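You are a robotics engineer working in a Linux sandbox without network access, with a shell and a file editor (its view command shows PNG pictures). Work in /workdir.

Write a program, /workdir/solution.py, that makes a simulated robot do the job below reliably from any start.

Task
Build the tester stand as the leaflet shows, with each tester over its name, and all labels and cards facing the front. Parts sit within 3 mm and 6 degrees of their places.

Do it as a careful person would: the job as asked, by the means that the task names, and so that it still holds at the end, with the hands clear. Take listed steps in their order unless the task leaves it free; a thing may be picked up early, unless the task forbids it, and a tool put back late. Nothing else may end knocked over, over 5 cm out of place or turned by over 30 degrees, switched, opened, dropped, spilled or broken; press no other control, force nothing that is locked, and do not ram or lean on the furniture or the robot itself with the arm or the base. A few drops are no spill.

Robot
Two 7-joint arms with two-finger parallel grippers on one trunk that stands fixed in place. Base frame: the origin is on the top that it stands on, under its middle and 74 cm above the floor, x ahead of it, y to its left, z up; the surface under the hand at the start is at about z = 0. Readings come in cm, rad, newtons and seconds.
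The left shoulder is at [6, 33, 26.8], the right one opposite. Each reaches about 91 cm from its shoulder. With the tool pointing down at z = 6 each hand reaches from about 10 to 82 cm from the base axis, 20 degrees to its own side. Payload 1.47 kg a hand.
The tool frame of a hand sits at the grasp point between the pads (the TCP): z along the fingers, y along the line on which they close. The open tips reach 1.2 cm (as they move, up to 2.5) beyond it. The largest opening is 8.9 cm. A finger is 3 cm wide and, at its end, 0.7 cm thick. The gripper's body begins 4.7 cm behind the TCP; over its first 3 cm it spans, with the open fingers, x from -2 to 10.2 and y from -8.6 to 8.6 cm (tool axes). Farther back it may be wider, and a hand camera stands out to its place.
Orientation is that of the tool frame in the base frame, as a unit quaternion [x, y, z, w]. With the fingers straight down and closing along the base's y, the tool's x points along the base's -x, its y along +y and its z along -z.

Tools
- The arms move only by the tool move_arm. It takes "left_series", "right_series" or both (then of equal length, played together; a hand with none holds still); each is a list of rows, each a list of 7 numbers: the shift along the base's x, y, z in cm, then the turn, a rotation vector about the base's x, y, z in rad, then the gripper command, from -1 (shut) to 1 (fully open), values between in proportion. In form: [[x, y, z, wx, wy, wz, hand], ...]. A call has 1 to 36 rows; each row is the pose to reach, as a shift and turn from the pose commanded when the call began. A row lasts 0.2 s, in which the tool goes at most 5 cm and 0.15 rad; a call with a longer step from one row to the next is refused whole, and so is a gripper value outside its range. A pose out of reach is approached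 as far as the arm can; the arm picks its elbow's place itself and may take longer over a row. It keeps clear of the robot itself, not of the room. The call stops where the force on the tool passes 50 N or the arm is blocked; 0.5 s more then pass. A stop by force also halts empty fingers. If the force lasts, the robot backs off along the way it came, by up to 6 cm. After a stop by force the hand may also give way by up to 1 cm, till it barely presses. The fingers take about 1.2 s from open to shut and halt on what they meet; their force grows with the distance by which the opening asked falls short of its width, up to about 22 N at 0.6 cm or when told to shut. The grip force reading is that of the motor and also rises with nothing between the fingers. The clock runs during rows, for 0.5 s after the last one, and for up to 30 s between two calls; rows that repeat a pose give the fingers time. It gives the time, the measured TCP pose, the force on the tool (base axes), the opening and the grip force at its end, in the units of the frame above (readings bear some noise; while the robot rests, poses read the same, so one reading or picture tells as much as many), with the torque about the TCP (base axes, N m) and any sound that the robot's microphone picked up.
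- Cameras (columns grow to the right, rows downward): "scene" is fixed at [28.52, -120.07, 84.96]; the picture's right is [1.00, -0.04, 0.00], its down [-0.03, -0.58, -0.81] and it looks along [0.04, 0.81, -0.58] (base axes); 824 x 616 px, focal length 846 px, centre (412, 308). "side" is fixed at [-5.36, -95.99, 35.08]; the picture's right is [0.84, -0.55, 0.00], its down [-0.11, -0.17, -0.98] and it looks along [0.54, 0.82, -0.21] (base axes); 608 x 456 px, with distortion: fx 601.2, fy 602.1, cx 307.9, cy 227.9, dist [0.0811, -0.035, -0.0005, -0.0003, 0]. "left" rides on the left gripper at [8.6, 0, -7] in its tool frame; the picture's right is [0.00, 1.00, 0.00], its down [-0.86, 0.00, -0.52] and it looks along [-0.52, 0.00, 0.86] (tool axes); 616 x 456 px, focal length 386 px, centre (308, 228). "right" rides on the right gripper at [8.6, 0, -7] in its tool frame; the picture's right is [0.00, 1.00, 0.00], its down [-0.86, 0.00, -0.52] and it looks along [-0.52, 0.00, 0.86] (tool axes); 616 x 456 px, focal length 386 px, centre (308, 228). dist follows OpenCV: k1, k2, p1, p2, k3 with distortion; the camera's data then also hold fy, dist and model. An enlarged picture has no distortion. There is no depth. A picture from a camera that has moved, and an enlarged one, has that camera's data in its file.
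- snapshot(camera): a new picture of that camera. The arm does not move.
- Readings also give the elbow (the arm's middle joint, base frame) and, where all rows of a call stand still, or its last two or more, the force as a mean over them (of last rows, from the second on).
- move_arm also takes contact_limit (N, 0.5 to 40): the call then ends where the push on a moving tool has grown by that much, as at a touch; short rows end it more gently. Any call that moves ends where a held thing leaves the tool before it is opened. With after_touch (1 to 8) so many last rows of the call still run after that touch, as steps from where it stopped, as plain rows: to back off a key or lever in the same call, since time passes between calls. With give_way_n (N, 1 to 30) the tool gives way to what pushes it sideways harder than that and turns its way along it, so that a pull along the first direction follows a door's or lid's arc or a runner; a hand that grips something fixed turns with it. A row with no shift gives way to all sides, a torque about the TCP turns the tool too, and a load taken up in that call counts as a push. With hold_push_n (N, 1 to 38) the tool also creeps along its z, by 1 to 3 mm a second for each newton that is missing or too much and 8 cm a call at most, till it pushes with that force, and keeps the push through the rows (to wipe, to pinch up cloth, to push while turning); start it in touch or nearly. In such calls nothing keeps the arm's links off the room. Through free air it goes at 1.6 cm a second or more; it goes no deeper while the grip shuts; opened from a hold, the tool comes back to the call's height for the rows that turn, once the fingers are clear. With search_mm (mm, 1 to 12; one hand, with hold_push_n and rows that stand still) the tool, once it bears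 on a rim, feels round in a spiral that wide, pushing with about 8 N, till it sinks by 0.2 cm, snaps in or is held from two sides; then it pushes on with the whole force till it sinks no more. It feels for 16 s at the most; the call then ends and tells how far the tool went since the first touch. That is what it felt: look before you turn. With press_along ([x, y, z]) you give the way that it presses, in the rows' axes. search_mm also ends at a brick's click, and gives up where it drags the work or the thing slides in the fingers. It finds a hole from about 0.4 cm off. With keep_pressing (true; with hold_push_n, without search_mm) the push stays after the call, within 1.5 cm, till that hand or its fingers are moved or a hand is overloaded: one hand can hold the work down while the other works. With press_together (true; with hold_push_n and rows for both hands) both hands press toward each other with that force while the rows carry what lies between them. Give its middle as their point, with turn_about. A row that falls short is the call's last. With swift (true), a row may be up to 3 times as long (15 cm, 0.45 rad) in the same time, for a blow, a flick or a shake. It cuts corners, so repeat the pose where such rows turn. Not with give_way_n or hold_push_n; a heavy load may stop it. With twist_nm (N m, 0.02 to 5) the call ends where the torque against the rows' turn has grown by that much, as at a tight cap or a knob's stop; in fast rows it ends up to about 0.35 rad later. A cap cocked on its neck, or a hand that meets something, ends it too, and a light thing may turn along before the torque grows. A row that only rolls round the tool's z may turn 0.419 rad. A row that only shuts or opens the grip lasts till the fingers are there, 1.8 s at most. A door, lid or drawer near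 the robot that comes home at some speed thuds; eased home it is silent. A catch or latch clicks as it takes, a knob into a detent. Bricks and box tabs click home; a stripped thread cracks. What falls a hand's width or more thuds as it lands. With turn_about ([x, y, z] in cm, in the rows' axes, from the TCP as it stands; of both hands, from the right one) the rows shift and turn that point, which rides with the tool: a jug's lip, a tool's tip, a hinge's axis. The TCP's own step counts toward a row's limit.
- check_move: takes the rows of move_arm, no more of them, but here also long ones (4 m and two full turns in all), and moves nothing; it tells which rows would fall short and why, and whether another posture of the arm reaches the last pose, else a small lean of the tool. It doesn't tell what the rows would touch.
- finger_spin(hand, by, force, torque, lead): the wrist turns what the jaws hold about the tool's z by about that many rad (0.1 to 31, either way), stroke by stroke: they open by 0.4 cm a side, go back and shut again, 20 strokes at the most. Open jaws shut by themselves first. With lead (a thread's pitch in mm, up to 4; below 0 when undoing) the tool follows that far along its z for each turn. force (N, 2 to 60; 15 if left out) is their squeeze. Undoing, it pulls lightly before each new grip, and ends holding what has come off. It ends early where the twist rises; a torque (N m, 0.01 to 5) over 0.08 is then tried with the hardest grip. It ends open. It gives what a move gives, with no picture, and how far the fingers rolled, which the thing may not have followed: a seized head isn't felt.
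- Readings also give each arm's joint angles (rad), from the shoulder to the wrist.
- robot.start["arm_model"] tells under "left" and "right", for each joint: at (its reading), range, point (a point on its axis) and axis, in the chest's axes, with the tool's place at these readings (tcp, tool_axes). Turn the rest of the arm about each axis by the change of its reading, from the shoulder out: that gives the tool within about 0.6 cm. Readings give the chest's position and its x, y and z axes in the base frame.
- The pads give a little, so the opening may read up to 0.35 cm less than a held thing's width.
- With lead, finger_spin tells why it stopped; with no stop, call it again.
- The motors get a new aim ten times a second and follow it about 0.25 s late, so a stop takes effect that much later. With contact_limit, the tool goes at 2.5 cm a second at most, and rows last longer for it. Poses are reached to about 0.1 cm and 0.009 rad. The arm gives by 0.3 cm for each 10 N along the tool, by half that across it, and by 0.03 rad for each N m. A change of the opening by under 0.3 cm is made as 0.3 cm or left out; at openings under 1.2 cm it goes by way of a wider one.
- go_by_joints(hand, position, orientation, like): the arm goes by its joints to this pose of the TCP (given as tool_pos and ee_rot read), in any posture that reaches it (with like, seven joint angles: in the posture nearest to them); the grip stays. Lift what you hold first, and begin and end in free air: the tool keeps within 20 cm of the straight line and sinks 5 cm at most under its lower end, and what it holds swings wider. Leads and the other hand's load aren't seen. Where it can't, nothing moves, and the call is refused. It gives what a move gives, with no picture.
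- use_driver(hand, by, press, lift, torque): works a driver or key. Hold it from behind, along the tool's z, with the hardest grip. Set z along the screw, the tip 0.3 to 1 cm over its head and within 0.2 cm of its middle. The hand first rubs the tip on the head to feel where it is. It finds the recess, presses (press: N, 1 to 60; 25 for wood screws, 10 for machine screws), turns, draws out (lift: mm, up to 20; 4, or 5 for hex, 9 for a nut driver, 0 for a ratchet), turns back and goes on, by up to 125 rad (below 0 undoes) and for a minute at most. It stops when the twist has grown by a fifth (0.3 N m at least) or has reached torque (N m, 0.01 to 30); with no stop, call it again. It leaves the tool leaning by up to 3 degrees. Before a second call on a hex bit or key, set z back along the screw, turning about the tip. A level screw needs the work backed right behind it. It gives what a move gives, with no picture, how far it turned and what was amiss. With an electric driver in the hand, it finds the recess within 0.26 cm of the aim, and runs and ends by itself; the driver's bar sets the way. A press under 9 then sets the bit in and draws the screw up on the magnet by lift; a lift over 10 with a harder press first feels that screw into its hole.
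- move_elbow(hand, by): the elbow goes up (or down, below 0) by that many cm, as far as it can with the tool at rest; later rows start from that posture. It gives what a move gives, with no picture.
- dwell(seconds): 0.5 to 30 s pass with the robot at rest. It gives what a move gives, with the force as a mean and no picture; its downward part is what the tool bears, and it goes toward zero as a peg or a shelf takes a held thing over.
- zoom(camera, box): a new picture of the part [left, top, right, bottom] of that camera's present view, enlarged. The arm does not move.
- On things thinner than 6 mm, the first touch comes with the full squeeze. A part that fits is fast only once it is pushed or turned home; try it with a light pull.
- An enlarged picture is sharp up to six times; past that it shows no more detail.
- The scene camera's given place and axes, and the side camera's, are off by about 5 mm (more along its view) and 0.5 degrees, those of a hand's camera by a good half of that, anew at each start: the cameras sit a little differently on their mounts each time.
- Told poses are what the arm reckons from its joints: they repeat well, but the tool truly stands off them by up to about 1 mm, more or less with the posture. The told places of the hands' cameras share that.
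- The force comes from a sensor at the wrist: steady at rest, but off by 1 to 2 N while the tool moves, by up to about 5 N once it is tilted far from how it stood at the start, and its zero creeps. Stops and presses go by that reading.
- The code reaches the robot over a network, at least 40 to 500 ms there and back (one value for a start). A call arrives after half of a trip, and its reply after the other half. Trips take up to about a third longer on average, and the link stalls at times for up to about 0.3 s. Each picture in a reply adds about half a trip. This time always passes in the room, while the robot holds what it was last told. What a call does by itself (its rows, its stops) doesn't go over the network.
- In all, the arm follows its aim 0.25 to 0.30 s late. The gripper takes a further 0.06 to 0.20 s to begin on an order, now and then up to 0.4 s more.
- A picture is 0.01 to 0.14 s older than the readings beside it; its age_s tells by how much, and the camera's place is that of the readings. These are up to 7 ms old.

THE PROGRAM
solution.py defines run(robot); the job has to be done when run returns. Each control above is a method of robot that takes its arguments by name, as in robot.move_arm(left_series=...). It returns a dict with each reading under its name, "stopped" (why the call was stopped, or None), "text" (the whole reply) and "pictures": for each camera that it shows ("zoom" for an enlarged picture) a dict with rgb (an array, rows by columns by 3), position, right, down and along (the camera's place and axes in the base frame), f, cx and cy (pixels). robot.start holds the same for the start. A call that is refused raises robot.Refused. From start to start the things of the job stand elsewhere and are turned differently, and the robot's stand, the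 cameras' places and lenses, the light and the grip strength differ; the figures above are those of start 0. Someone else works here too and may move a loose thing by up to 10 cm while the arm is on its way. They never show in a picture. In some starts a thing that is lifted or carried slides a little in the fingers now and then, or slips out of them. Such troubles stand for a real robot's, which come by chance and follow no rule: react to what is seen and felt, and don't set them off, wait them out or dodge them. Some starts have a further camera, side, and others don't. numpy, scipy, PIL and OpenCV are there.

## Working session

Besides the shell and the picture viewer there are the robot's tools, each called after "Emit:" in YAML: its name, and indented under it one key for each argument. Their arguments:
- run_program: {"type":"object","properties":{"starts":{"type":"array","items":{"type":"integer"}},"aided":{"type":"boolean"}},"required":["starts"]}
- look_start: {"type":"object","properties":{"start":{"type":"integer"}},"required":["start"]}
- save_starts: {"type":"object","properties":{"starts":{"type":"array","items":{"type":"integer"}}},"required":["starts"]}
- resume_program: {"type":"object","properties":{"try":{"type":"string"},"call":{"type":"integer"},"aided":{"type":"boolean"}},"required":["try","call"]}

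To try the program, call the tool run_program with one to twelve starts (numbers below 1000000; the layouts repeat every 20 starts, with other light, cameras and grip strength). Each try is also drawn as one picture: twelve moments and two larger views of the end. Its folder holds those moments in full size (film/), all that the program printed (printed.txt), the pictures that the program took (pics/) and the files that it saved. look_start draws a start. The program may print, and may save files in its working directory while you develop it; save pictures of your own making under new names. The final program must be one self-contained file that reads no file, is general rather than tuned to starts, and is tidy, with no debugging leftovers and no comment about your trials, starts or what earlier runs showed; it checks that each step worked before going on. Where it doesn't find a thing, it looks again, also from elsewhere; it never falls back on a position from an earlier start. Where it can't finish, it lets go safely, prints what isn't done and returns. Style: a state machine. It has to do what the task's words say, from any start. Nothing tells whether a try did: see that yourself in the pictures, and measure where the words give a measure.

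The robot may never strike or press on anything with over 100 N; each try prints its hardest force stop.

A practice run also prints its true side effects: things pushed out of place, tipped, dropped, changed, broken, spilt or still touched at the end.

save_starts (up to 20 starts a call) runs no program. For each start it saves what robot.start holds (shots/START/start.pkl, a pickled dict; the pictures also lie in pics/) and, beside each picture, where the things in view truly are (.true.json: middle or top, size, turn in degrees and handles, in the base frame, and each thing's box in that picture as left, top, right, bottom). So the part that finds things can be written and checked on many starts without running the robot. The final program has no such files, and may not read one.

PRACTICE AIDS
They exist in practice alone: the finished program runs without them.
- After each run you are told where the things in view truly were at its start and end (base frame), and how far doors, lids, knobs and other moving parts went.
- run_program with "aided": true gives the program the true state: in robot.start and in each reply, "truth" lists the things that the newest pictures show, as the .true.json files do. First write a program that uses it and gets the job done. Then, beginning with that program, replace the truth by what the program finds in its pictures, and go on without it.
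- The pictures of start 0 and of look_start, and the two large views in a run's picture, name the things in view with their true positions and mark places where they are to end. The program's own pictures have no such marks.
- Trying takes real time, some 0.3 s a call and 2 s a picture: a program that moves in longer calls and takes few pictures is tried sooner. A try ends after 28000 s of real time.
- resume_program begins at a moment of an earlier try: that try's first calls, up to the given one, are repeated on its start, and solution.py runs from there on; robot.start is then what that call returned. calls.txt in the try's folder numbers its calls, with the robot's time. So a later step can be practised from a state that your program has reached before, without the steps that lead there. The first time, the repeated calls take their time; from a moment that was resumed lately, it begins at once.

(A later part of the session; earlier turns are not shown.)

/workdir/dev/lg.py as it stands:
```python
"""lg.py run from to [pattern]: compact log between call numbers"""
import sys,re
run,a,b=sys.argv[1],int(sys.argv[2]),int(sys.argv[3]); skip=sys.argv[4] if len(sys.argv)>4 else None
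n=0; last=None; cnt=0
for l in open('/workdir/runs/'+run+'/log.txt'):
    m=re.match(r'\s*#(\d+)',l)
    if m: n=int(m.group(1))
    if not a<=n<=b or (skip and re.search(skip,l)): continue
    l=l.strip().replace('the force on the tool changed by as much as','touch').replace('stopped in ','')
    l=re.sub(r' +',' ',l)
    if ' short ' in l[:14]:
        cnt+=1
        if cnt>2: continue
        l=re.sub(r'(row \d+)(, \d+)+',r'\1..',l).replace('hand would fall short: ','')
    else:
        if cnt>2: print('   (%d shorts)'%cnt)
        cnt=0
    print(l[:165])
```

```bash
cd /workdir && cat src/e_parts.py
```

```text
# ---------------------------------------------------------------- the kit

STAND_TOP = 2.4
BACK_ROW, MIDDLE_ROW, FRONT_ROW = 4.23, -0.19, -4.4
SOCKET_X, POCKET_X = 9.18, 7.22
CHAMFER = 0.125
TOUCH_SPAN = 1.5
FINGERS_DOWN = pose(turn=[[0, -1, 0], [-1, 0, 0], [0, 0, -1]])

# Colours as shares of the stand's white.
SLATE, GOLD, YELLOW, PLUM = (0.32, 0.38, 0.44), (0.76, 0.61, 0.27), (0.75, 0.64, 0.17), (0.23, 0.11, 0.17)
WINE, BROWN, SKY, WHITE = (0.29, 0.13, 0.16), (0.5, 0.35, 0.24), (0.31, 0.4, 0.48), (0.72, 0.73, 0.74)
ORANGE, GREEN, STRAW, SHEEN = (0.53, 0.29, 0.17), (0.27, 0.37, 0.34), (0.72, 0.65, 0.38), (0.98, 1.02, 1.12)


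@dataclass
class Grasp:
    """The tool's pose in a part's frame, the width between the pads and how much it is disliked.

    The fingers come down play cm wider than that, rolled aside by an angle that the part follows as they shut.
    """
    tool: np.ndarray
    width: float
    cost: float
    play: float = 1.8
    roll: float = 0.0

    @property
    def approach_opening(self):
        return round(min(self.width + self.play, OPEN), 1)

    @property
    def release_opening(self):
        return round(self.width + min(self.play, 1.0), 1)

    def entry(self):
        pivot = shift(z=finger_tip(self.width) - 0.5)
        return self.tool @ pivot @ spin(EX, self.roll) @ inverse(pivot)

    def cramped(self):
        """Its variants for tight spots."""
        rolled = [(play, way * roll, rise) for way in (1, -1)
                  for play, roll, rise in ((1.2, 10, 0), (1.2, 10, 0.22), (1.8, 10, 0), (1.8, 20, 0))]
        return [Grasp(self.tool @ shift(z=-rise), self.width, self.cost + abs(roll) / 10 + 3 * rise, play, roll)
                for play, roll, rise in [(1.0, 0, 0), *rolled]]


class Touch(Grasp):
    """The two fingertips, width apart, set on a part's upper face to drag it."""


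def grasps(widths, points, bite, leans):
    """Pinches at the given points, bite cm up the pads, leaning about the line on which they close.

    widths maps the hand's turn (0: its camera in front) to the part's width there and a cost.
    A point is an offset from the part's axis toward the camera, a height and a cost.
    """
    found = []
    for (turn, (width, cost)), (offset, height, extra), lean in itertools.product(widths.items(), points, leans):
        pinch = spin(EZ, turn) @ shift(0, -offset, height) @ spin(EX, lean) @ FINGERS_DOWN
        found.append(Grasp(pinch @ shift(z=bite - finger_tip(width)), width, cost + extra + abs(lean) / 40))
    return found


def low_grasps(shape, widths, height):
    """Pinches for a part that lies on its side, with the fingers' ends just above the floor.

    The patch that the pads' lower corners then cover lies at the given height of the part.
    """
    found = []
    leans = [lean * way for lean in (45, 60, 90, 115, 135) for way in (1, -1)]
    for (turn, width), lean, gap in itertools.product(widths.items(), leans, (0.4, 0.6, 0.8)):
        below_axis = shape.bounds[1][1 if turn % 180 == 0 else 0] - gap
        cos, sin = np.cos(np.radians(lean)), abs(np.sin(np.radians(lean)))
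        bite = (below_axis - 1.5 * abs(cos)) / sin
        patch = np.sqrt(2) * cos * (1.5 * sin - bite * abs(cos))
        if below_axis > 0.09:
            found += grasps({turn: width}, [(0, height - patch, 3 * gap)], bite, [lean])
    return found


def with_wide_entries(holds):
    """Adds pinches with the fingers wide apart, which can come down on a card that leans."""
    return holds + [Grasp(grasp.tool, grasp.width, grasp.cost + play / 4, play)
                    for grasp in holds for play in (3.0, 4.5)]


def upended(height):
    """The turn that swaps a part's foot and top."""
    return shift(z=height) @ spin(EX, 180)


def both_ways(width, depth, depth_cost):
    return {0: (width, 0), 180: (width, 0), 90: (depth, depth_cost), 270: (depth, depth_cost)}


class Thing(Placed):
    """Something in the room, with the latest pictures that showed it where it is now.

    colours maps each colour that it has to the range of heights at which it shows.
    """

    reversible = False

    def __init__(self, name, shape, T=None, colours=()):
        super().__init__(T, shape)
        self.name, self.known, self.views = name, False, []
        self.colours = colours if isinstance(colours, dict) else dict.fromkeys(colours, (-np.inf, np.inf))
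        self.corners = box_corners(*shape.bounds)
        self.height, self.is_card = shape.bounds[1][2], bool(shape.bounds[1][1] < 0.25)

    def skin(self):
        return self.shape.hull()

    @property
    def fallen(self):
        return bool(tilt(self.T) > 20)

    def middle(self):
        return carry(self.T, EZ * self.height / 2)

    def paint(self, T, points):
        """Each colour that it has at a pose, and at which of the points (in its own frame) that may show."""
        return [(colour, (points[:, 2] >= low) & (points[:, 2] < high)) for colour, (low, high) in self.colours.items()]

    def displacement(self, A, B):
        """How far the thing's corners at one pose are from its corners at another."""
        gaps = np.linalg.norm(carry(A, self.corners)[:, None] - carry(B, self.corners), axis=-1)
        alike = self.reversible | (self.corners[:, None, 2] == self.corners[:, 2])
        return np.where(alike, gaps, np.inf).min(axis=1).max()


class Part(Thing):
    """A thing with a seat in the stand's frame, which it enters at the height of the mouth.

    label gives the half width and the range of heights of the writing on its front, if it has one.
    It is let go drop above its seat. The low holds are for when it has fallen over;
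    then it is easily taken for being turned by one of the lookalikes.
    """

    def __init__(self, name, shape, seat, mouth, holds, colours=(), label=None, drop=0.0, low_holds=(), lookalikes=()):
        super().__init__(name, shape, colours=colours)
        self.seat, self.depth, self.grasps = pose(seat), mouth - seat[2], holds
        self.label, self.drop, self.low_grasps, self.lookalikes = label, drop, list(low_holds), lookalikes
        self.on_stand = None

    @property
    def seated(self):
        return self.on_stand is not None

    def touches(self):
        """Ways to set the fingertips, one behind the other along the part, on the face that it turns up."""
        size, up = np.ptp(self.corners, axis=0), uppermost(self.T)
        along = max((axis for axis in np.eye(3) if not axis @ up), key=lambda axis: axis @ size)
        for share, way, lean in itertools.product((0, -0.22, 0.22), (1, -1), (0, -20, 20, -40, 40)):
            point = EZ * self.height / 2 + share * size * along
            near = self.skin[np.abs((self.skin - point) @ along) < 1.7] - point
            face = pose(point + up * (near @ up).max(), np.column_stack([np.cross(way * along, -up), way * along, -up]))
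            tip = shift(1.5 * np.sign(lean), 0, -finger_tip(TOUCH_SPAN))
            yield Touch(face @ spin(EY, lean) @ tip, TOUCH_SPAN, 2 * abs(share) + abs(lean) / 40, play=0.0)

    def label_points(self, face, count):
        """A grid on the front (face 1) or back (face -1), where the writing would be."""
        half_width, low, high = self.label
        x, z = np.meshgrid(np.linspace(-half_width, half_width, count), np.linspace(low, high, count))
        return np.stack([x, -face * self.shape.face_depth(x, z), z], axis=-1)


class Post(Part):
    """Both its ends are alike. It mirrors its surroundings, so it has a colour only when it lies under the lights."""

    reversible = True

    def paint(self, T, points):
        return [(SHEEN, np.ones(len(points), bool))] if 50 < tilt(T) < 130 else []


def make_stand():
    shape = Blocks().add_box((22.4, 11.2, STAND_TOP), radius=0.13, foot_weight=0.1)
    for side in (-1, 1):
        shape.add_square_hole((side * SOCKET_X, BACK_ROW, STAND_TOP), (1.66, 1.46), CHAMFER)
    shape.add_square_hole((0, MIDDLE_ROW, STAND_TOP), (5.92, 4.52), CHAMFER)
    shape.add_square_hole((0, FRONT_ROW, STAND_TOP), (7.19, 0.29), CHAMFER)
    shape.add_oval_hole((-POCKET_X, MIDDLE_ROW, STAND_TOP), (4.08, 2.35), 2.68, CHAMFER)
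    shape.add_oval_hole((POCKET_X, MIDDLE_ROW, STAND_TOP), (4.43, 2.67), 3.18, CHAMFER)
    return Thing("stand", shape)


def make_card_board():
    """The board with the holders, less the edges at its back, which the header card hides."""
    shape = Blocks().add_box((20, 17, 0.8), radius=0.15, foot_weight=0.1)
    for size, at in (((18.9, 1.76, 3.0), (0, 6.22)), ((8.2, 1.8, 1.3), (0, -5.8)),
                     ((2.8, 2.6, 2.1), (-6.5, -0.5)), ((2.8, 2.6, 2.1), (6.5, -0.5))):
        shape.add_box(size, (*at, 0.8), 0.12, weight=0.1 if size[0] > 10 else 0.3, foot_weight=0.1)
    shape.edges = shape.edges[shape.edges[:, 1] < 4.5]
    return Thing("card board", shape, colours=[SLATE])


def make_tester_board():
    return Thing("tester board", Blocks().add_box((18, 17, 0.6), radius=0.15, foot_weight=0.1), colours=[SLATE])


def make_backdrop():
    """The space behind the work that the hands keep out of, for the sake of what stands there."""
    shape = Blocks()
    shape.boxes = [(np.array([x, -90, -1]), np.array([70, 90, z]))
                   for x, z in ((1.5, 7.2), (6, 11.8), (10, 15), (12.5, 19), (15.5, 23), (18.5, 27))]
    return Thing("backdrop", shape)


def make_basket():
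    """The basket, with the edges of its front half, its lip and what lies in it."""
    shape = Blocks().add_box((29.7, 22.6, 7.0), (0, 11.3, 0), foot_weight=0.4)
    shape.edges = shape.edges[shape.edges[:, 1] < 12]
    shape.boxes += list(np.array([((-15.1, -0.35, 6), (15.1, 22.8, 7)), ((-12.5, 2.5, 0), (12.5, 20.5, 8.5))]))
    return Thing("basket", shape)


def make_leaflet():
    """The leaflet on its easel, in steps, with the edges round its lower half."""
    shape, (_, back, up) = Blocks(), spin(EX, -30)[:3, :3].T
    shape.boxes = [(np.array([-21, z * up[1] / up[2], 0]), np.array([21, 19.3, z + 1.5]))
                   for z in np.arange(0, 26, 1.5)]
    shape.add_line(-21 * EX + 0.3 * up, 21 * EX + 0.3 * up, -back, -up, detail=5.0)
    for side in (-EX, EX):
        shape.add_line(21 * side, 21 * side + 15 * up, -back, side, detail=5.0)
    return Thing("leaflet", shape)


def make_trunk():
    shape = Blocks().add_box((10.6, 10.6, 7.9)).add_box((19.4, 5.4, 2.2), (-2.4, 0, 7.9))
    for z in range(10, 40, 3):
        shape.add_box((6.0, 4.6, 3.0), (-0.5 * (z - 8), 0, z))
    return Thing("trunk", shape)


def make_post(name, side):
    shape = Blocks().add_box((0.56, 0.42, 10), weight=0.5, foot_weight=1)
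    for flange in (-1, 1):
        shape.add_box((1.6, 0.49, 10), (0, flange * 0.455, 0), 0.08, foot_weight=1)
    widths = both_ways(1.6, 1.4, 0.3)
    holds = grasps(widths, [(0, 8.2, 0)], 1.7, (0, 15, -15, 30, -30, 45, -45, 60, -60))
    low_holds = [grasp for height in (5.0, 7.0, 8.8) for grasp in low_grasps(shape, widths, height)]
    return Post(name, shape, (side * SOCKET_X, BACK_ROW, 0.4), STAND_TOP, holds,
                low_holds=low_holds, lookalikes=[spin(EZ, 90)])


def make_header():
    shape = Sheet().add_box((17.6, 0.3, 17.0))
    shape.add_line(np.array([-8.8, -0.15, 0.5]), np.array([8.8, -0.15, 0.5]), -EY, -EY)
    points = [(0, 15.0, 0), (0, 17.0, 1.5), (-4, 17.0, 2), (4, 17.0, 2)]
    holds = with_wide_entries(grasps({90: (0.3, 0), 270: (0.3, 0)}, points, 2.0, (0, -12, 12, -24)))
    return Part("header card", shape, (0, BACK_ROW, STAND_TOP), 10.6, holds, [PLUM], (6.0, 12.4, 16.2))


def make_ticket():
    shape = Sheet().add_box((7.0, 0.2, 3.8), foot_weight=1)
    holds = [grasp for x in (2.4, -2.4, 2.8, -2.8, 3.1, -3.1) for grasp in grasps(
        {90: (0.2, 0), 270: (0.2, 0)}, [(x, 3.3, x * x / 12)], 0.6, np.sign(x) * np.array([7, 10, 12, 15, 18, 22]))]
    holds += grasps({90: (0.2, 0), 270: (0.2, 0)}, [(x, 3.3, 2) for x in (0, 1.2, -1.2)], 0.6, (0, 15, -15, 30, -30))
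    return Part("price ticket", shape, (0, FRONT_ROW, 1.2), STAND_TOP, with_wide_entries(holds), [YELLOW, STRAW],
                (2.6, 1.9, 3.4), 0.7)


def make_plinth():
    shape = Blocks().add_box((5.8, 4.4, 3.2), radius=0.16, foot_weight=0.7)
    shape.add_oval_hole((0, 0, 3.2), (4.13, 2.645), 2.7, CHAMFER)
    widths = both_ways(5.8, 4.4, 0)
    holds = grasps(widths, [(0, 2.3, 0), (0, 2.7, 0.3)], 0.9, (0, 11, 15, -15, 22, 30, -30, 45, -45))
    holds += grasps(widths, [(0.8, 2.7, 0.5)], 0.9, (7,))
    low_holds = grasps(widths, [(0, 1.6, 0)], 0.9, (90, -90)) + grasps(widths, [(0, 0.7, 0)], 0.9, (135, -135, 180))
    return Part("plinth", shape, (0, MIDDLE_ROW, 1.6), STAND_TOP, holds, [GOLD],
                low_holds=low_holds, lookalikes=[upended(3.2)])


def make_tester(name, shape, body, cap, seat, mouth, hold_height):
    def widths(height):
        halves = list(shape.half_widths(height + np.linspace(-1.4, 1.4, 9)))
        return both_ways(*np.round(2 * np.max(halves, axis=1), 1), 0)

    leans = (0, 12, 15, -15, 20, 25, 30, -30, 35, -38, 45, -45, 60, -60)
    holds = grasps(widths(hold_height), [(0, hold_height, 0)], 1.7, leans)
    low_holds = [grasp for height in np.linspace(1.5, hold_height, 4)
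                 for grasp in low_grasps(shape, widths(height), height)]
    colours = {body: (0, shape.cap_from), cap: (shape.cap_from, np.inf)}
    label = (1.0, 0.3 * shape.bounds[1][2], 0.58 * shape.bounds[1][2])
    return Part(name, shape, seat, mouth, holds, colours, label, low_holds=low_holds)


NIGHT_LOTION = Bottle([(0, 1.77, 1.06), (0.12, 1.86, 1.14), (0.4, 1.93, 1.21), (1.5, 1.99, 1.24), (5.0, 2.02, 1.25),
                       (6.6, 2.0, 1.25), (7.4, 1.96, 1.23), (7.9, 1.87, 1.2), (8.25, 1.68, 1.19), (8.55, 1.33, 1.12),
                       (8.75, 1.07, 1.07), (10.45, 1.02, 1.02), (10.55, 1.0, 1.0), (10.6, 0.88, 0.88)], 2.62, 8.72, 2.0)
HAND_LOTION = Bottle([(0, 1.78, 0.91), (0.12, 1.88, 1.0), (0.4, 1.94, 1.07), (1.5, 1.96, 1.11), (3.0, 1.94, 1.09),
                      (4.2, 1.85, 1.08), (5.4, 1.83, 1.06), (6.6, 1.85, 1.02), (7.4, 1.9, 1.0), (8.0, 1.94, 1.02),
                      (8.6, 1.79, 1.0), (9.2, 1.57, 0.97), (9.53, 1.35, 0.96), (9.65, 1.11, 0.8), (9.72, 0.44, 0.28)],
                     2.62, 7.88, 2.3)
FOOT_TALC = Bottle([(0, 1.88, 0.99), (0.12, 2.07, 1.18), (0.4, 2.16, 1.28), (1.3, 2.12, 1.28), (2.5, 2.06, 1.27),
                    (3.3, 1.93, 1.19), (4.1, 1.8, 1.14), (4.8, 1.71, 1.11), (5.4, 1.72, 1.1), (6.0, 1.93, 1.19),
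                    (6.6, 2.05, 1.29), (8.27, 2.03, 1.29), (8.4, 1.95, 1.21), (8.47, 0.58, 0.43)], 2.84, 6.56, 2.23)


class Kit:
    """The things of the job; parts lists them in the order of the leaflet's steps."""

    def __init__(self):
        self.stand, self.card_board, self.tester_board = make_stand(), make_card_board(), make_tester_board()
        self.backdrop, self.trunk = make_backdrop(), make_trunk()
        self.scenery = {make_basket(): self.stand, make_leaflet(): self.tester_board}
        self.posts = [make_post("right post", 1), make_post("left post", -1)]
        self.header, self.plinth, self.ticket = make_header(), make_plinth(), make_ticket()
        self.testers = [
            make_tester("night lotion", NIGHT_LOTION, WINE, BROWN, (0, MIDDLE_ROW, 3.3), 4.8, 6.3),
            make_tester("foot talc", FOOT_TALC, SKY, WHITE, (POCKET_X, MIDDLE_ROW, 0.9), STAND_TOP, 7.3),
            make_tester("hand lotion", HAND_LOTION, ORANGE, GREEN, (-POCKET_X, MIDDLE_ROW, 0.9), STAND_TOP, 7.6)]
        self.parts = [*self.posts, self.header, self.plinth, *self.testers, self.ticket]
        self.holders = {self.posts[0]: shift(6.5, -0.5, 0.8), self.posts[1]: shift(-6.5, -0.5, 0.8),
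                        self.header: shift(0, 6.22, 0.8), self.ticket: shift(0, -5.8, 0.8)}

    def things(self, *but):
        return [thing for thing in (self.stand, self.card_board, self.tester_board, *self.parts)
                if thing.known and thing not in but]

    def back(self):
        """How far back the stand and the boards reach."""
        return max((carry(base.T, base.corners)[:, 0].max() for base in self.things(*self.parts)), default=38.0)

    def known_scenery(self):
        return [thing for thing in self.scenery if thing.known]

    def obstacles(self, *but):
        """What the hands keep clear of; the backdrop recedes once all the scenery in it is known."""
        scenery = self.known_scenery()
        self.backdrop.T = shift(self.back() + 12 * (len(scenery) == len(self.scenery)))
        return self.things(*but) + scenery + [self.backdrop, self.trunk]

    def home(self, part):
        return self.card_board if part in self.holders else self.tester_board

    def likely_place(self, thing):
        if thing in self.scenery:
            return np.array([self.back() + 2, 1.2 * self.scenery[thing].T[1, 3], 0])
        if isinstance(thing, Part) and self.home(thing).known:
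            return self.home(thing).middle()
        board = self.home(thing) if isinstance(thing, Part) else thing
        return np.array([27.0, {self.stand: 0, self.card_board: 26, self.tester_board: -24}[board], 0])

    def floor(self, thing, places):
        """The heights of the tops that a thing would rest on with its middle over the places."""
        heights = np.zeros(np.shape(places)[:-1])
        for base in self.things(*self.parts) if isinstance(thing, Part) else ():
            top = base.shape.boxes[0][1]
            over = np.all(np.abs(carry(inverse(base.T), places)[..., :2]) < top[:2], axis=-1)
            heights = np.where(over, top[2], heights)
        return heights

    def set_on_floor(self, thing, T):
        """A pose moved up or down till the thing rests on the top below its middle."""
        return raised(T, self.floor(thing, carry(T, EZ * thing.height / 2)) - carry(T, thing.skin)[:, 2].min())

    def laid_flat(self, thing, T):
        """The pose nearest to a given one at which a thing rests on a face."""
        about = pose(carry(T, EZ * thing.height / 2))
        return self.set_on_floor(thing, about @ turn_onto(T[:3, :3] @ uppermost(T), EZ) @ inverse(about) @ T)

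    def has_room(self, thing):
        """Whether a pose is possible: a fallen thing, or a card that is in no slot, can't reach deep into another."""
        foot, skin = carry(thing.T, thing.corners[::2]), carry(thing.T, thing.skin)
        slotted = any(np.abs(carry(inverse(T), foot)[:, 1]).max() < 0.6 and abs(T[:3, 1] @ thing.T[:3, 1]) > 0.95
                      for T in self.sockets(thing))
        loose = not slotted if thing.is_card else thing.fallen
        return not loose or all(other.shape.distance(carry(inverse(other.T), skin)).min() > -0.4
                                for other in self.things(thing) + self.known_scenery())

    def sockets(self, part):
        """The poses that a holder or the stand would give a part."""
        kin = [part] + [post for post in self.posts if part in self.posts and post is not part]
        return ([self.card_board.T @ self.holders[p] for p in kin if p in self.holders and self.card_board.known]
                + [self.stand.T @ p.seat for p in kin if p in self.parts and self.stand.known])

    def perches(self, card):
        """The poses of a card that has one lower corner in its holder's slot and rests on the slot's other end."""
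        half, depth = card.shape.bounds[1][0], {self.header: 3.0, self.ticket: 1.3}[card]
        for side, run in itertools.product((1, -1), np.arange(0.8 * half, 2 * half, 0.4)):
            slope = spin(EY, -side * np.degrees(np.arcsin(depth / run)))
            in_holder = shift(side * half, 0, depth) @ slope @ shift(side * (half - run))
            yield self.card_board.T @ self.holders[card] @ in_holder

    def seats(self, part):
        seat = self.stand.T @ part.seat
        return [seat] if part.label else [seat, seat @ spin(EZ, 180)]

    def mates(self, part):
        """The parts that take a part up."""
        return {self.header: self.posts, self.testers[0]: [self.plinth]}.get(part, [])

    def seat_line(self, part, like):
        """The seat of a part, the same way round as a given pose, under the mouth as that really is."""
        seat = self.stand.T @ part.seat
        mates = self.mates(part)
        if mates and all(mate.seated for mate in mates):
            tops = np.array([carry(mate.T, EZ * mate.height) for mate in mates])
            seat[:2, 3] = tops.mean(axis=0)[:2]
            if len(tops) == 2:
                across = carry(inverse(seat), tops[0]) - carry(inverse(seat), tops[1])
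                seat = seat @ spin(EZ, np.degrees(np.arctan(across[1] / across[0])))
        return seat if seat[:3, 0] @ like[:3, 0] > 0 else seat @ spin(EZ, 180)

    def follow_stand(self):
        for part in self.parts:
            if part.seated:
                part.T = self.stand.T @ part.on_stand
```

```bash
cd /workdir && cat src/f_robot.py
```

```text
# ---------------------------------------------------------------- the robot

SIDES = ("left", "right")
ROWS_PER_CALL = 36
ELBOW_HEIGHT = 50.0
DRAG_PUSH = 3.0
BRISK, GENTLE = (4.0, 7.5), (1.3, 4.5)
FELL_SHORT = "fell short"
HOME_POSTURE = np.radians([30, -40, -35, 114, -22, 100, -121])


class Trouble(Exception):
    """A step did not work as meant."""


def other(side):
    return SIDES[1 - SIDES.index(side)]


def wrapped(degrees):
    return (degrees + 180) % 360 - 180


def hand_yaw(tool):
    """The hand's turn about the vertical; 0 with its camera toward the robot."""
    return np.degrees(np.arctan2(-tool[0, 1], tool[1, 1]))


def hand_pose(at, yaw=0.0, lean=0.0):
    return pose(at) @ spin(EZ, yaw - 90) @ spin(EX, lean) @ FINGERS_DOWN


@dataclass
class Leg:
    """A straight move of the tool, during which it turns about the vertical by the given angle."""
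    start: np.ndarray
    end: np.ndarray
    turn: float = 0.0

    def poses(self, shares):
        rest = step_between(self.start, pose(self.end[:3, 3], (spin(EZ, -self.turn) @ self.end)[:3, :3]))
        poses = [stepped(self.start, share * rest) for share in shares]
        for share, T in zip(shares, poses):
            T[:3, :3] = spin(EZ, share * self.turn)[:3, :3] @ T[:3, :3]
        return poses

    def count(self, cm, degrees):
        rest = apart(self.start, spin(EZ, -self.turn) @ self.end)[1]
        return int(max(apart(self.start, self.end)[0] / cm, (abs(self.turn) + rest) / degrees)) + 1

    def even(self, cm, degrees):
        count = self.count(cm, degrees)
        return self.poses(np.arange(1, count + 1) / count)

    def eased(self, cm, degrees):
        count = self.count(cm, degrees)
        pace = np.minimum(1, (1 + np.minimum(np.arange(count + 2), np.arange(count + 2)[::-1])) / 3)
        return self.poses(np.cumsum(pace) / pace.sum()) + [self.end]


class Rig:
    """The two arms and their cameras."""

    def __init__(self, robot):
        self.robot, self.reply = robot, robot.start
        self.opening = {side: OPEN for side in SIDES}
        self.mount = {side: Mount() for side in SIDES}
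        self.lens, self.on_tool, self.shoulder, self.roll_sign = {}, {}, {}, {}
        for side in SIDES:
            self.lens[side] = View(robot.start["pictures"][side], side)
            self.on_tool[side] = inverse(self.tool(side)) @ self.lens[side].told
            model = robot.start["arm_model"][side]
            self.shoulder[side] = np.add(robot.start["chest position"], model["point"][0])
            self.roll_sign[side] = -np.sign(np.dot(model["axis"][6], self.tool(side)[:3, 2]))

    def tool(self, side):
        return pose(self.reply[side + "_tool_pos"], Rotation.from_quat(self.reply[side + "_ee_rot"]).as_matrix())

    def home(self, side):
        return hand_pose((34, 1.45 * self.shoulder[side][1], 40), 60 * np.sign(self.shoulder[side][1]))

    def width(self, side):
        return float(np.clip(self.reply[side + "_grip_width"], 0, OPEN))

    def roll(self, side):
        return np.degrees(self.reply[side + "_joint angles"][6])

    def rows(self, side, start, poses):
        rows, last = [], np.zeros(3)
        for T in poses:
            step = step_between(start, T)
            options = step[3:] + 2 * np.pi * np.outer((0, -1, 1), unit(step[3:]))
            last = options[np.argmin(np.linalg.norm(options - last, axis=1))]
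            rows.append([*map(float, step[:3]), *map(float, last), 2 * self.opening[side] / OPEN - 1])
        return rows

    def reaches(self, side, legs):
        poses = [T for leg in legs for T in leg.even(25, 50)]
        try:
            reply = self.robot.check_move(**{side + "_series": self.rows(side, self.tool(side), poses)})
        except self.robot.Refused:
            return False
        return "fall short" not in reply["text"]

    def play(self, side, poses, **options):
        """Moves through the poses, one a row. Returns why the arm stopped early, or None."""
        start = self.tool(side)
        while poses:
            count = sum(1 for _ in itertools.takewhile(lambda T: apart(start, T)[1] < 165, poses[:ROWS_PER_CALL]))
            rows = self.rows(side, start, poses[:count])
            self.reply = self.robot.move_arm(**{side + "_series": rows}, **options)
            start, poses = poses[count - 1], poses[count:]
            if self.reply["stopped"]:
                return self.reply["stopped"]
            distance, angle = apart(start, self.tool(side))
            if distance > 0.8 or angle > 3:
                return FELL_SHORT
        return None

    def follow(self, side, legs, pace=BRISK):
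        stopped = self.play(side, [T for leg in legs for T in leg.eased(*pace)])
        sag = ELBOW_HEIGHT - self.reply[side + "_elbow"][2]
        if sag > 8 and not stopped:
            self.reply = self.robot.move_elbow(hand=side, by=float(sag))
        return stopped

    def weight(self, side):
        """The downward force on a tool, as a mean."""
        self.reply = self.robot.dwell(seconds=0.5)
        return -self.reply[side + "_contact_force"][2]

    def feel(self, side, target, pace, force):
        """Goes straight to the target, pace cm a row, but no further than a touch."""
        return self.play(side, Leg(self.tool(side), target).even(pace, 3), contact_limit=force)

    def rub(self, side, target):
        """Goes level to the target with a light push downward, in short strokes, till something holds it back."""
        for stop in Leg(self.tool(side), target).even(2.5, 20):
            here = self.tool(side)
            self.play(side, Leg(here, raised(stop, here[2, 3] - stop[2, 3])).even(0.5, 4),
                      hold_push_n=DRAG_PUSH, press_along=[0, 0, -1])
            if self.reply["stopped"] or np.linalg.norm(self.reply[side + "_contact_force"][:2]) > 2 * DRAG_PUSH:
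                break

    def in_home_posture(self, side):
        return np.abs(HOME_POSTURE - self.reply[side + "_joint angles"]).max() < 0.15

    def take_home_posture(self, side):
        """Goes home by the joints, which unwinds the wrist and lifts the elbow."""
        home = self.home(side)
        turn = Rotation.from_matrix(home[:3, :3]).as_quat()
        try:
            self.reply = self.robot.go_by_joints(
                hand=side, position=home[:3, 3].tolist(), orientation=turn.tolist(), like=HOME_POSTURE.tolist())
        except self.robot.Refused as refusal:
            if apart(self.tool(side), home)[0] > 3:
                raise Trouble(f"the {side} arm can't get out of the way") from refusal

    def grip(self, side, opening):
        self.opening[side] = opening
        self.play(side, [self.tool(side)])

    def viewpoint(self, side, target, distance, yaw, lean, off_axis=0.0):
        """The tool pose at which the camera has the target that far away, off_axis degrees from its middle."""
        turn = hand_pose((0, 0, 0), yaw, lean)
        seen = carry(self.on_tool[side] @ spin(EX, off_axis), EZ * distance)
        return pose(target - carry(turn, seen)) @ turn

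    def arm(self, side):
        shoulder = self.shoulder[side]
        return Arm([shoulder * (1, 1, 0), shoulder, self.reply[side + "_elbow"], carry(self.tool(side), -EZ * WRIST)])

    def view(self, side, picture, error):
        hands = [Placed(self.tool(s), gripper_shape(self.width(s), s != side)) for s in SIDES]
        return View(picture, side, self.mount[side], error, hands + [self.arm(s) for s in SIDES])

    def snapshot(self, side, error=None):
        return self.view(side, self.robot.snapshot(camera=side)["pictures"][side], error)

    def close_up(self, side, points, margin=1.0, error=None):
        """An enlarged picture of what surrounds the points."""
        lens = self.lens[side]
        lens.told, lens.mount = self.tool(side) @ self.on_tool[side], self.mount[side]
        pixels, depth = lens.project(np.atleast_2d(points))
        pad = margin * lens.f / np.median(depth)
        low, high = np.clip([pixels.min(axis=0) - pad, pixels.max(axis=0) + pad], 0, lens.size)
        size = lens.size * np.clip(np.max((high - low) / lens.size), 1 / 6, 1)
        if size[0] > 0.9 * lens.size[0]:
            return self.snapshot(side, error)
        corner = np.clip((low + high - size) / 2, 0, lens.size - size)
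        reply = self.robot.zoom(camera=side, box=[int(v) for v in (*corner, *(corner + size))])
        return self.view(side, reply["pictures"]["zoom"], error)
```

```bash
cd /workdir && cat dev/moved.py dev/slips.py; cat runs/044_start10/sum.txt runs/044_start3/sum.txt; ls runs/043_start170
```

```text
from lib import *
import re
n=0
for d in sorted(glob.glob('/workdir/runs/0*')):
    if not os.path.exists(d+'/rec.pkl'): continue
    s=int(d.split('start')[1])
    try: kit=truth_kit(s%20); R=pickle.load(open(d+'/rec.pkl','rb'))
    except Exception as e: continue
    first={}
    for l in open(d+'/log.txt'):
        m=re.match(r'#\d+ t=\d+ rt=\d+ (\w+) (.*)',l)
        if m and m[1]=='TAKE' and m[2].strip() not in first: first[m[2].strip()]=int(l.split()[0][1:])
    n+=1
    for p in (*kit.parts,kit.stand):
        if not p.known: continue
        recs=[r for r in R if p.name in r['poses'] and r['n']<=first.get(p.name,-1 if p is not kit.stand else 9999)]
        if recs:
            e=recs[-1]['poses'][p.name][:2,3]-p.T[:2,3]
            if np.linalg.norm(e)>.8: print(os.path.basename(d),p.name,e.round(1))
print(n)
import glob,re,os,collections,numpy as np
cnt=collections.Counter(); ev=[]
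for d in sorted(glob.glob('/workdir/runs/0*')):
    if not os.path.exists(d+'/log.txt') or 'DROPS' in open(d+'/solution.py').read(): continue
    part=None; base=None; state=None
    for l in open(d+'/log.txt'):
        m=re.match(r'#(\d+) t=(\d+) rt=\d+ (\w+) (.*)',l)
        if m:
            state,part=m[3],m[4].strip(); 
            if state=='LIFT': cnt[part]+=1; t0=int(m[2]); 
            t=int(m[2])
        if 'held-nominal' in l:
            v=np.array(l[l.index('[')+1:l.index(']')].split(),float)
            if 'width' in l: base=v
            elif base is not None:
                dv=v-base; base=v
                if abs(dv[2])>.3 or np.abs(dv[3:]).max()>5: ev.append((part,os.path.basename(d),'slide',dv.round(1)))
        if 'left the tool' in l and 'TROUBLE' not in l and state in('LIFT','CARRY','ALIGN','INSERT'):
            ev.append((part,os.path.basename(d),'DROP',state,re.search(r'row \d+',l)[0],re.search(r'w [\d.]+',l)[0]))
print(cnt)
for e in sorted(ev,key=lambda e:(e[0],e[2])): print(*e)
#391 SHIFT tester board for night lotion [-6.8 -1.4  0. ]
#400 The night lotion is not where it was.
#545 Trouble: the right arm can't bring the foot talc down to its seat.
#563 Trouble: the right arm can't bring the foot talc down to its seat.
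#581 Trouble: the right arm can't bring the foot talc down to its seat.
#600 Trouble: the right arm can't bring the foot talc down to its seat.
#953 The tester stand is built.
#372 SHIFT stand for plinth [ 8.  -0.6  0. ]
#404 Trouble: the stand has moved.
#680 SHIFT tester board for hand lotion [-2.7 -3.1  0. ]
#694 The hand lotion is not where it was.
#929 The tester stand is built.
arm.txt
calls.txt
film
film.png
log.txt
pics
printed.txt
rec.pkl
solution.py
```

```bash
cd /workdir && python3 dev/lg.py 044_start10 500 660 "ink|sup \[" | cut -c1-200; grep -n "^5[2-6][0-9] " runs/044_start10/arm.txt | cut -c1-170
```

```text
#503 t=773 rt=475 TAKE foot talc
#505 move_arm right [34.29, -28.77, 8.41] F [-0.2, 1.0, 0.4] w 5.93
width 4.06 held-nominal [-0.06 0.01 0.04 0.07 0.04 0.22]
#509 t=785 rt=479 LIFT foot talc
#510 move_arm right [34.2, -28.88, 11.58] F [0.4, 0.6, 0.3] w 4.06
#512 t=788 rt=481 CARRY foot talc
#513 short right row 2.. (row 2: the arm would meet the robot's body; short by 3.3 cm and 0.0 rad; another posture of the arm reaches
#517 t=813 rt=492 ALIGN foot talc
#542 short right row 1 (row 1: the arm would meet the robot's body; short by 2.8 cm and 0.017 rad; another posture of the arm reaches the
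#545 short right row 1 (row 1: the arm would meet the robot's body; short by 2.8 cm and 0.017 rad; another posture of the arm reaches the
TROUBLE the right arm can't bring the foot talc down to its seat
#545 t=840 rt=516 RECOVER foot talc
#547 move_arm right [25.81, -15.3, 21.97] F [0.5, -1.0, -1.8] w 4.06
#547 t=846 rt=519 CARRY foot talc
#549 t=849 rt=521 ALIGN foot talc
#560 short right row 1 (row 1: the arm would meet the robot's body; short by 3.4 cm and 0.0 rad; another posture of the arm reaches the la
#563 short right row 1 (row 1: the arm would meet the robot's body; short by 3.4 cm and 0.0 rad; another posture of the arm reaches the la
TROUBLE the right arm can't bring the foot talc down to its seat
#563 t=865 rt=536 RECOVER foot talc
#565 move_arm right [26.05, -15.39, 21.97] F [0.6, -0.8, -2.1] w 4.06
#565 t=870 rt=538 CARRY foot talc
#567 t=873 rt=540 ALIGN foot talc
#578 short right row 1 (row 1: the arm would meet the robot's body; short by 3.4 cm and 0.0 rad; another posture of the arm reaches the la
#581 short right row 1 (row 1: the arm would meet the robot's body; short by 3.4 cm and 0.0 rad; another posture of the arm reaches the la
TROUBLE the right arm can't bring the foot talc down to its seat
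#581 t=890 rt=553 RECOVER foot talc
#583 move_arm right [25.99, -15.34, 21.99] F [0.4, -0.8, -2.0] w 4.02
#583 t=895 rt=556 CARRY foot talc
#585 t=898 rt=558 ALIGN foot talc
#596 short right row 1 (row 1: joint 4 at its end (1 is at the shoulder); short by 3.4 cm and 0.035 rad; another posture of the arm reache
#600 short right row 1 (row 1: joint 4 at its end (1 is at the shoulder); short by 3.4 cm and 0.035 rad; another posture of the arm reache
TROUBLE the right arm can't bring the foot talc down to its seat
#600 t=916 rt=572 RECOVER foot talc
#602 move_arm right [26.0, -15.36, 22.05] F [0.8, -0.7, -2.1] w 4.02
#607 move_arm right [34.37, -28.64, 8.39] F [-0.8, 0.3, 1.9] w 4.02 row 18 (right hand): touch
#609 move_arm right [34.3, -28.65, 15.05] F [-0.7, 0.9, 0.8] w 5.11
#610 move_arm right [34.33, -28.64, 22.03] F [-0.5, 0.6, 1.1] w 5.11
#610 t=954 rt=589 CHOOSE foot talc
#610 t=954 rt=589 LOCATE foot talc
#618 t=977 rt=597 MAKE_PLAN foot talc
#624 short right row 9.. (row 9: the arm would meet the robot's body; short by 2.2 cm and 0.0 rad; another posture of the ar
plan right cost 3.1 w 4.1 yaw 84>-3 lean 30 final
#625 t=988 rt=605 APPROACH foot talc
#631 t=1000 rt=609 TAKE foot talc
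#633 move_arm right [34.34, -28.68, 8.5] F [-0.4, 0.4, 0.8] w 5.93
width 4.06 held-nominal [ 0.01 0.02 -0.01 -0.26 -0.18 -0.37]
#636 t=1009 rt=612 LIFT foot talc
#637 move_arm right [34.36, -28.65, 11.73] F [-0.2, 1.0, 0.5] w 4.06
#639 t=1012 rt=614 CARRY foot talc
#640 short right row 2.. (row 2: the arm would meet the robot's body; short by 2.2 cm and 0.0 rad; another posture of the arm reaches
#644 t=1036 rt=625 ALIGN foot talc
209:523 move_arm left [17.05, 0.99, 26.92] yaw -60 q [  76  -44   -2  153   -8   52 -162] elbow [2.18, 49.0, 51.6] easy -151
210:530 move_arm right [25.91, -15.39, 11.4] yaw 1 q [ 92 -50 -28 181 -81  63 -58] elbow [9.2, -52.41, 49.2] easy -84
211:531 move_arm right [25.9, -15.41, 11.38] yaw 0 q [ 92 -50 -28 181 -80  63 -58] elbow [9.12, -52.41, 49.19] easy -84
212:533 move_arm left [17.0, 1.03, 27.04] yaw -60 q [  76  -44   -1  153   -8   52 -161] elbow [1.98, 49.11, 51.5] easy -150
213:537 move_arm left [13.05, -2.05, 26.9] yaw -45 q [  72  -37   12  147   -6   53 -140] elbow [0.69, 45.4, 53.39] easy -122
214:544 move_arm left [34.02, 47.93, 40.03] yaw 60 q [  31  -41  -35  114  -23  100 -122] elbow [-6.1, 43.7, 51.8] easy -133
215:547 move_arm right [25.81, -15.3, 21.97] yaw 0 q [ 96 -68 -16 173 -60  81 -77] elbow [9.9, -57.91, 42.72] easy -83
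216:549 move_arm right [26.05, -15.39, 13.4] yaw 1 q [ 94 -58 -29 181 -77  69 -64] elbow [10.0, -55.1, 46.3] easy -85
217:551 move_arm left [13.07, -2.07, 26.93] yaw -45 q [  72  -37   11  147   -6   53 -140] elbow [1.01, 45.51, 53.41] easy -122
218:555 move_arm left [16.99, 1.04, 26.99] yaw -60 q [  75  -44   -1  153   -7   52 -163] elbow [1.7, 48.91, 51.6] easy -151
219:562 move_arm left [34.01, 47.83, 40.02] yaw 60 q [  25  -38  -33  114  -20   98 -125] elbow [-5.98, 41.92, 52.59] easy -133
220:565 move_arm right [26.05, -15.39, 21.97] yaw 1 q [ 96 -69 -17 173 -62  82 -78] elbow [10.39, -58.29, 41.89] easy -85
221:567 move_arm right [26.06, -15.37, 13.32] yaw 1 q [ 93 -57 -28 181 -77  68 -64] elbow [9.6, -54.99, 46.49] easy -85
222:569 move_arm left [13.03, -2.01, 26.96] yaw -45 q [  66  -38   17  148   -2   52 -143] elbow [-1.08, 45.32, 53.01] easy -122
```

```bash
cd /workdir && grep -h "Trouble" runs/04[0-3]*/printed.txt | cut -c1-90 | sort | uniq -c | sort -rn
```

```text
     14 Trouble: the price ticket is not to be seen.
     11 Trouble: the right hand was stopped on its way: injected: the held thing left the tool.
      4 Trouble: no hand can take the price ticket.
      3 Trouble: the left hand was stopped on its way: injected: the held thing left the tool.
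      3 Trouble: the grip on the price ticket missed.
      1 Trouble: the way with the night lotion is barred.
      1 Trouble: the right hand was stopped on its way: stopped in row 5 (right hand): the held th
      1 Trouble: the right hand was stopped on its way: stopped in row 29 (right hand): the held t
      1 Trouble: the right hand was stopped on its way: stopped in row 26 (right hand): the held t
      1 Trouble: the price ticket is not seen from its face.
      1 Trouble: the price ticket does not come to rest over its seat.
      1 Trouble: the left hand was stopped on its way: stopped in row 7 (left hand): the held thin
      1 Trouble: the left hand was stopped on its way: stopped in row 5 (left hand): the held thin
      1 Trouble: the left hand was stopped on its way: stopped in row 22 (left hand): the held thi
      1 Trouble: the left hand was stopped on its way: stopped in row 20 (left hand): the held thi
      1 Trouble: the left hand was stopped on its way: stopped in row 16 (left hand): the held thi
      1 Trouble: the hand lotion was caught on something.
      1 Trouble: injected: left the tool.
```

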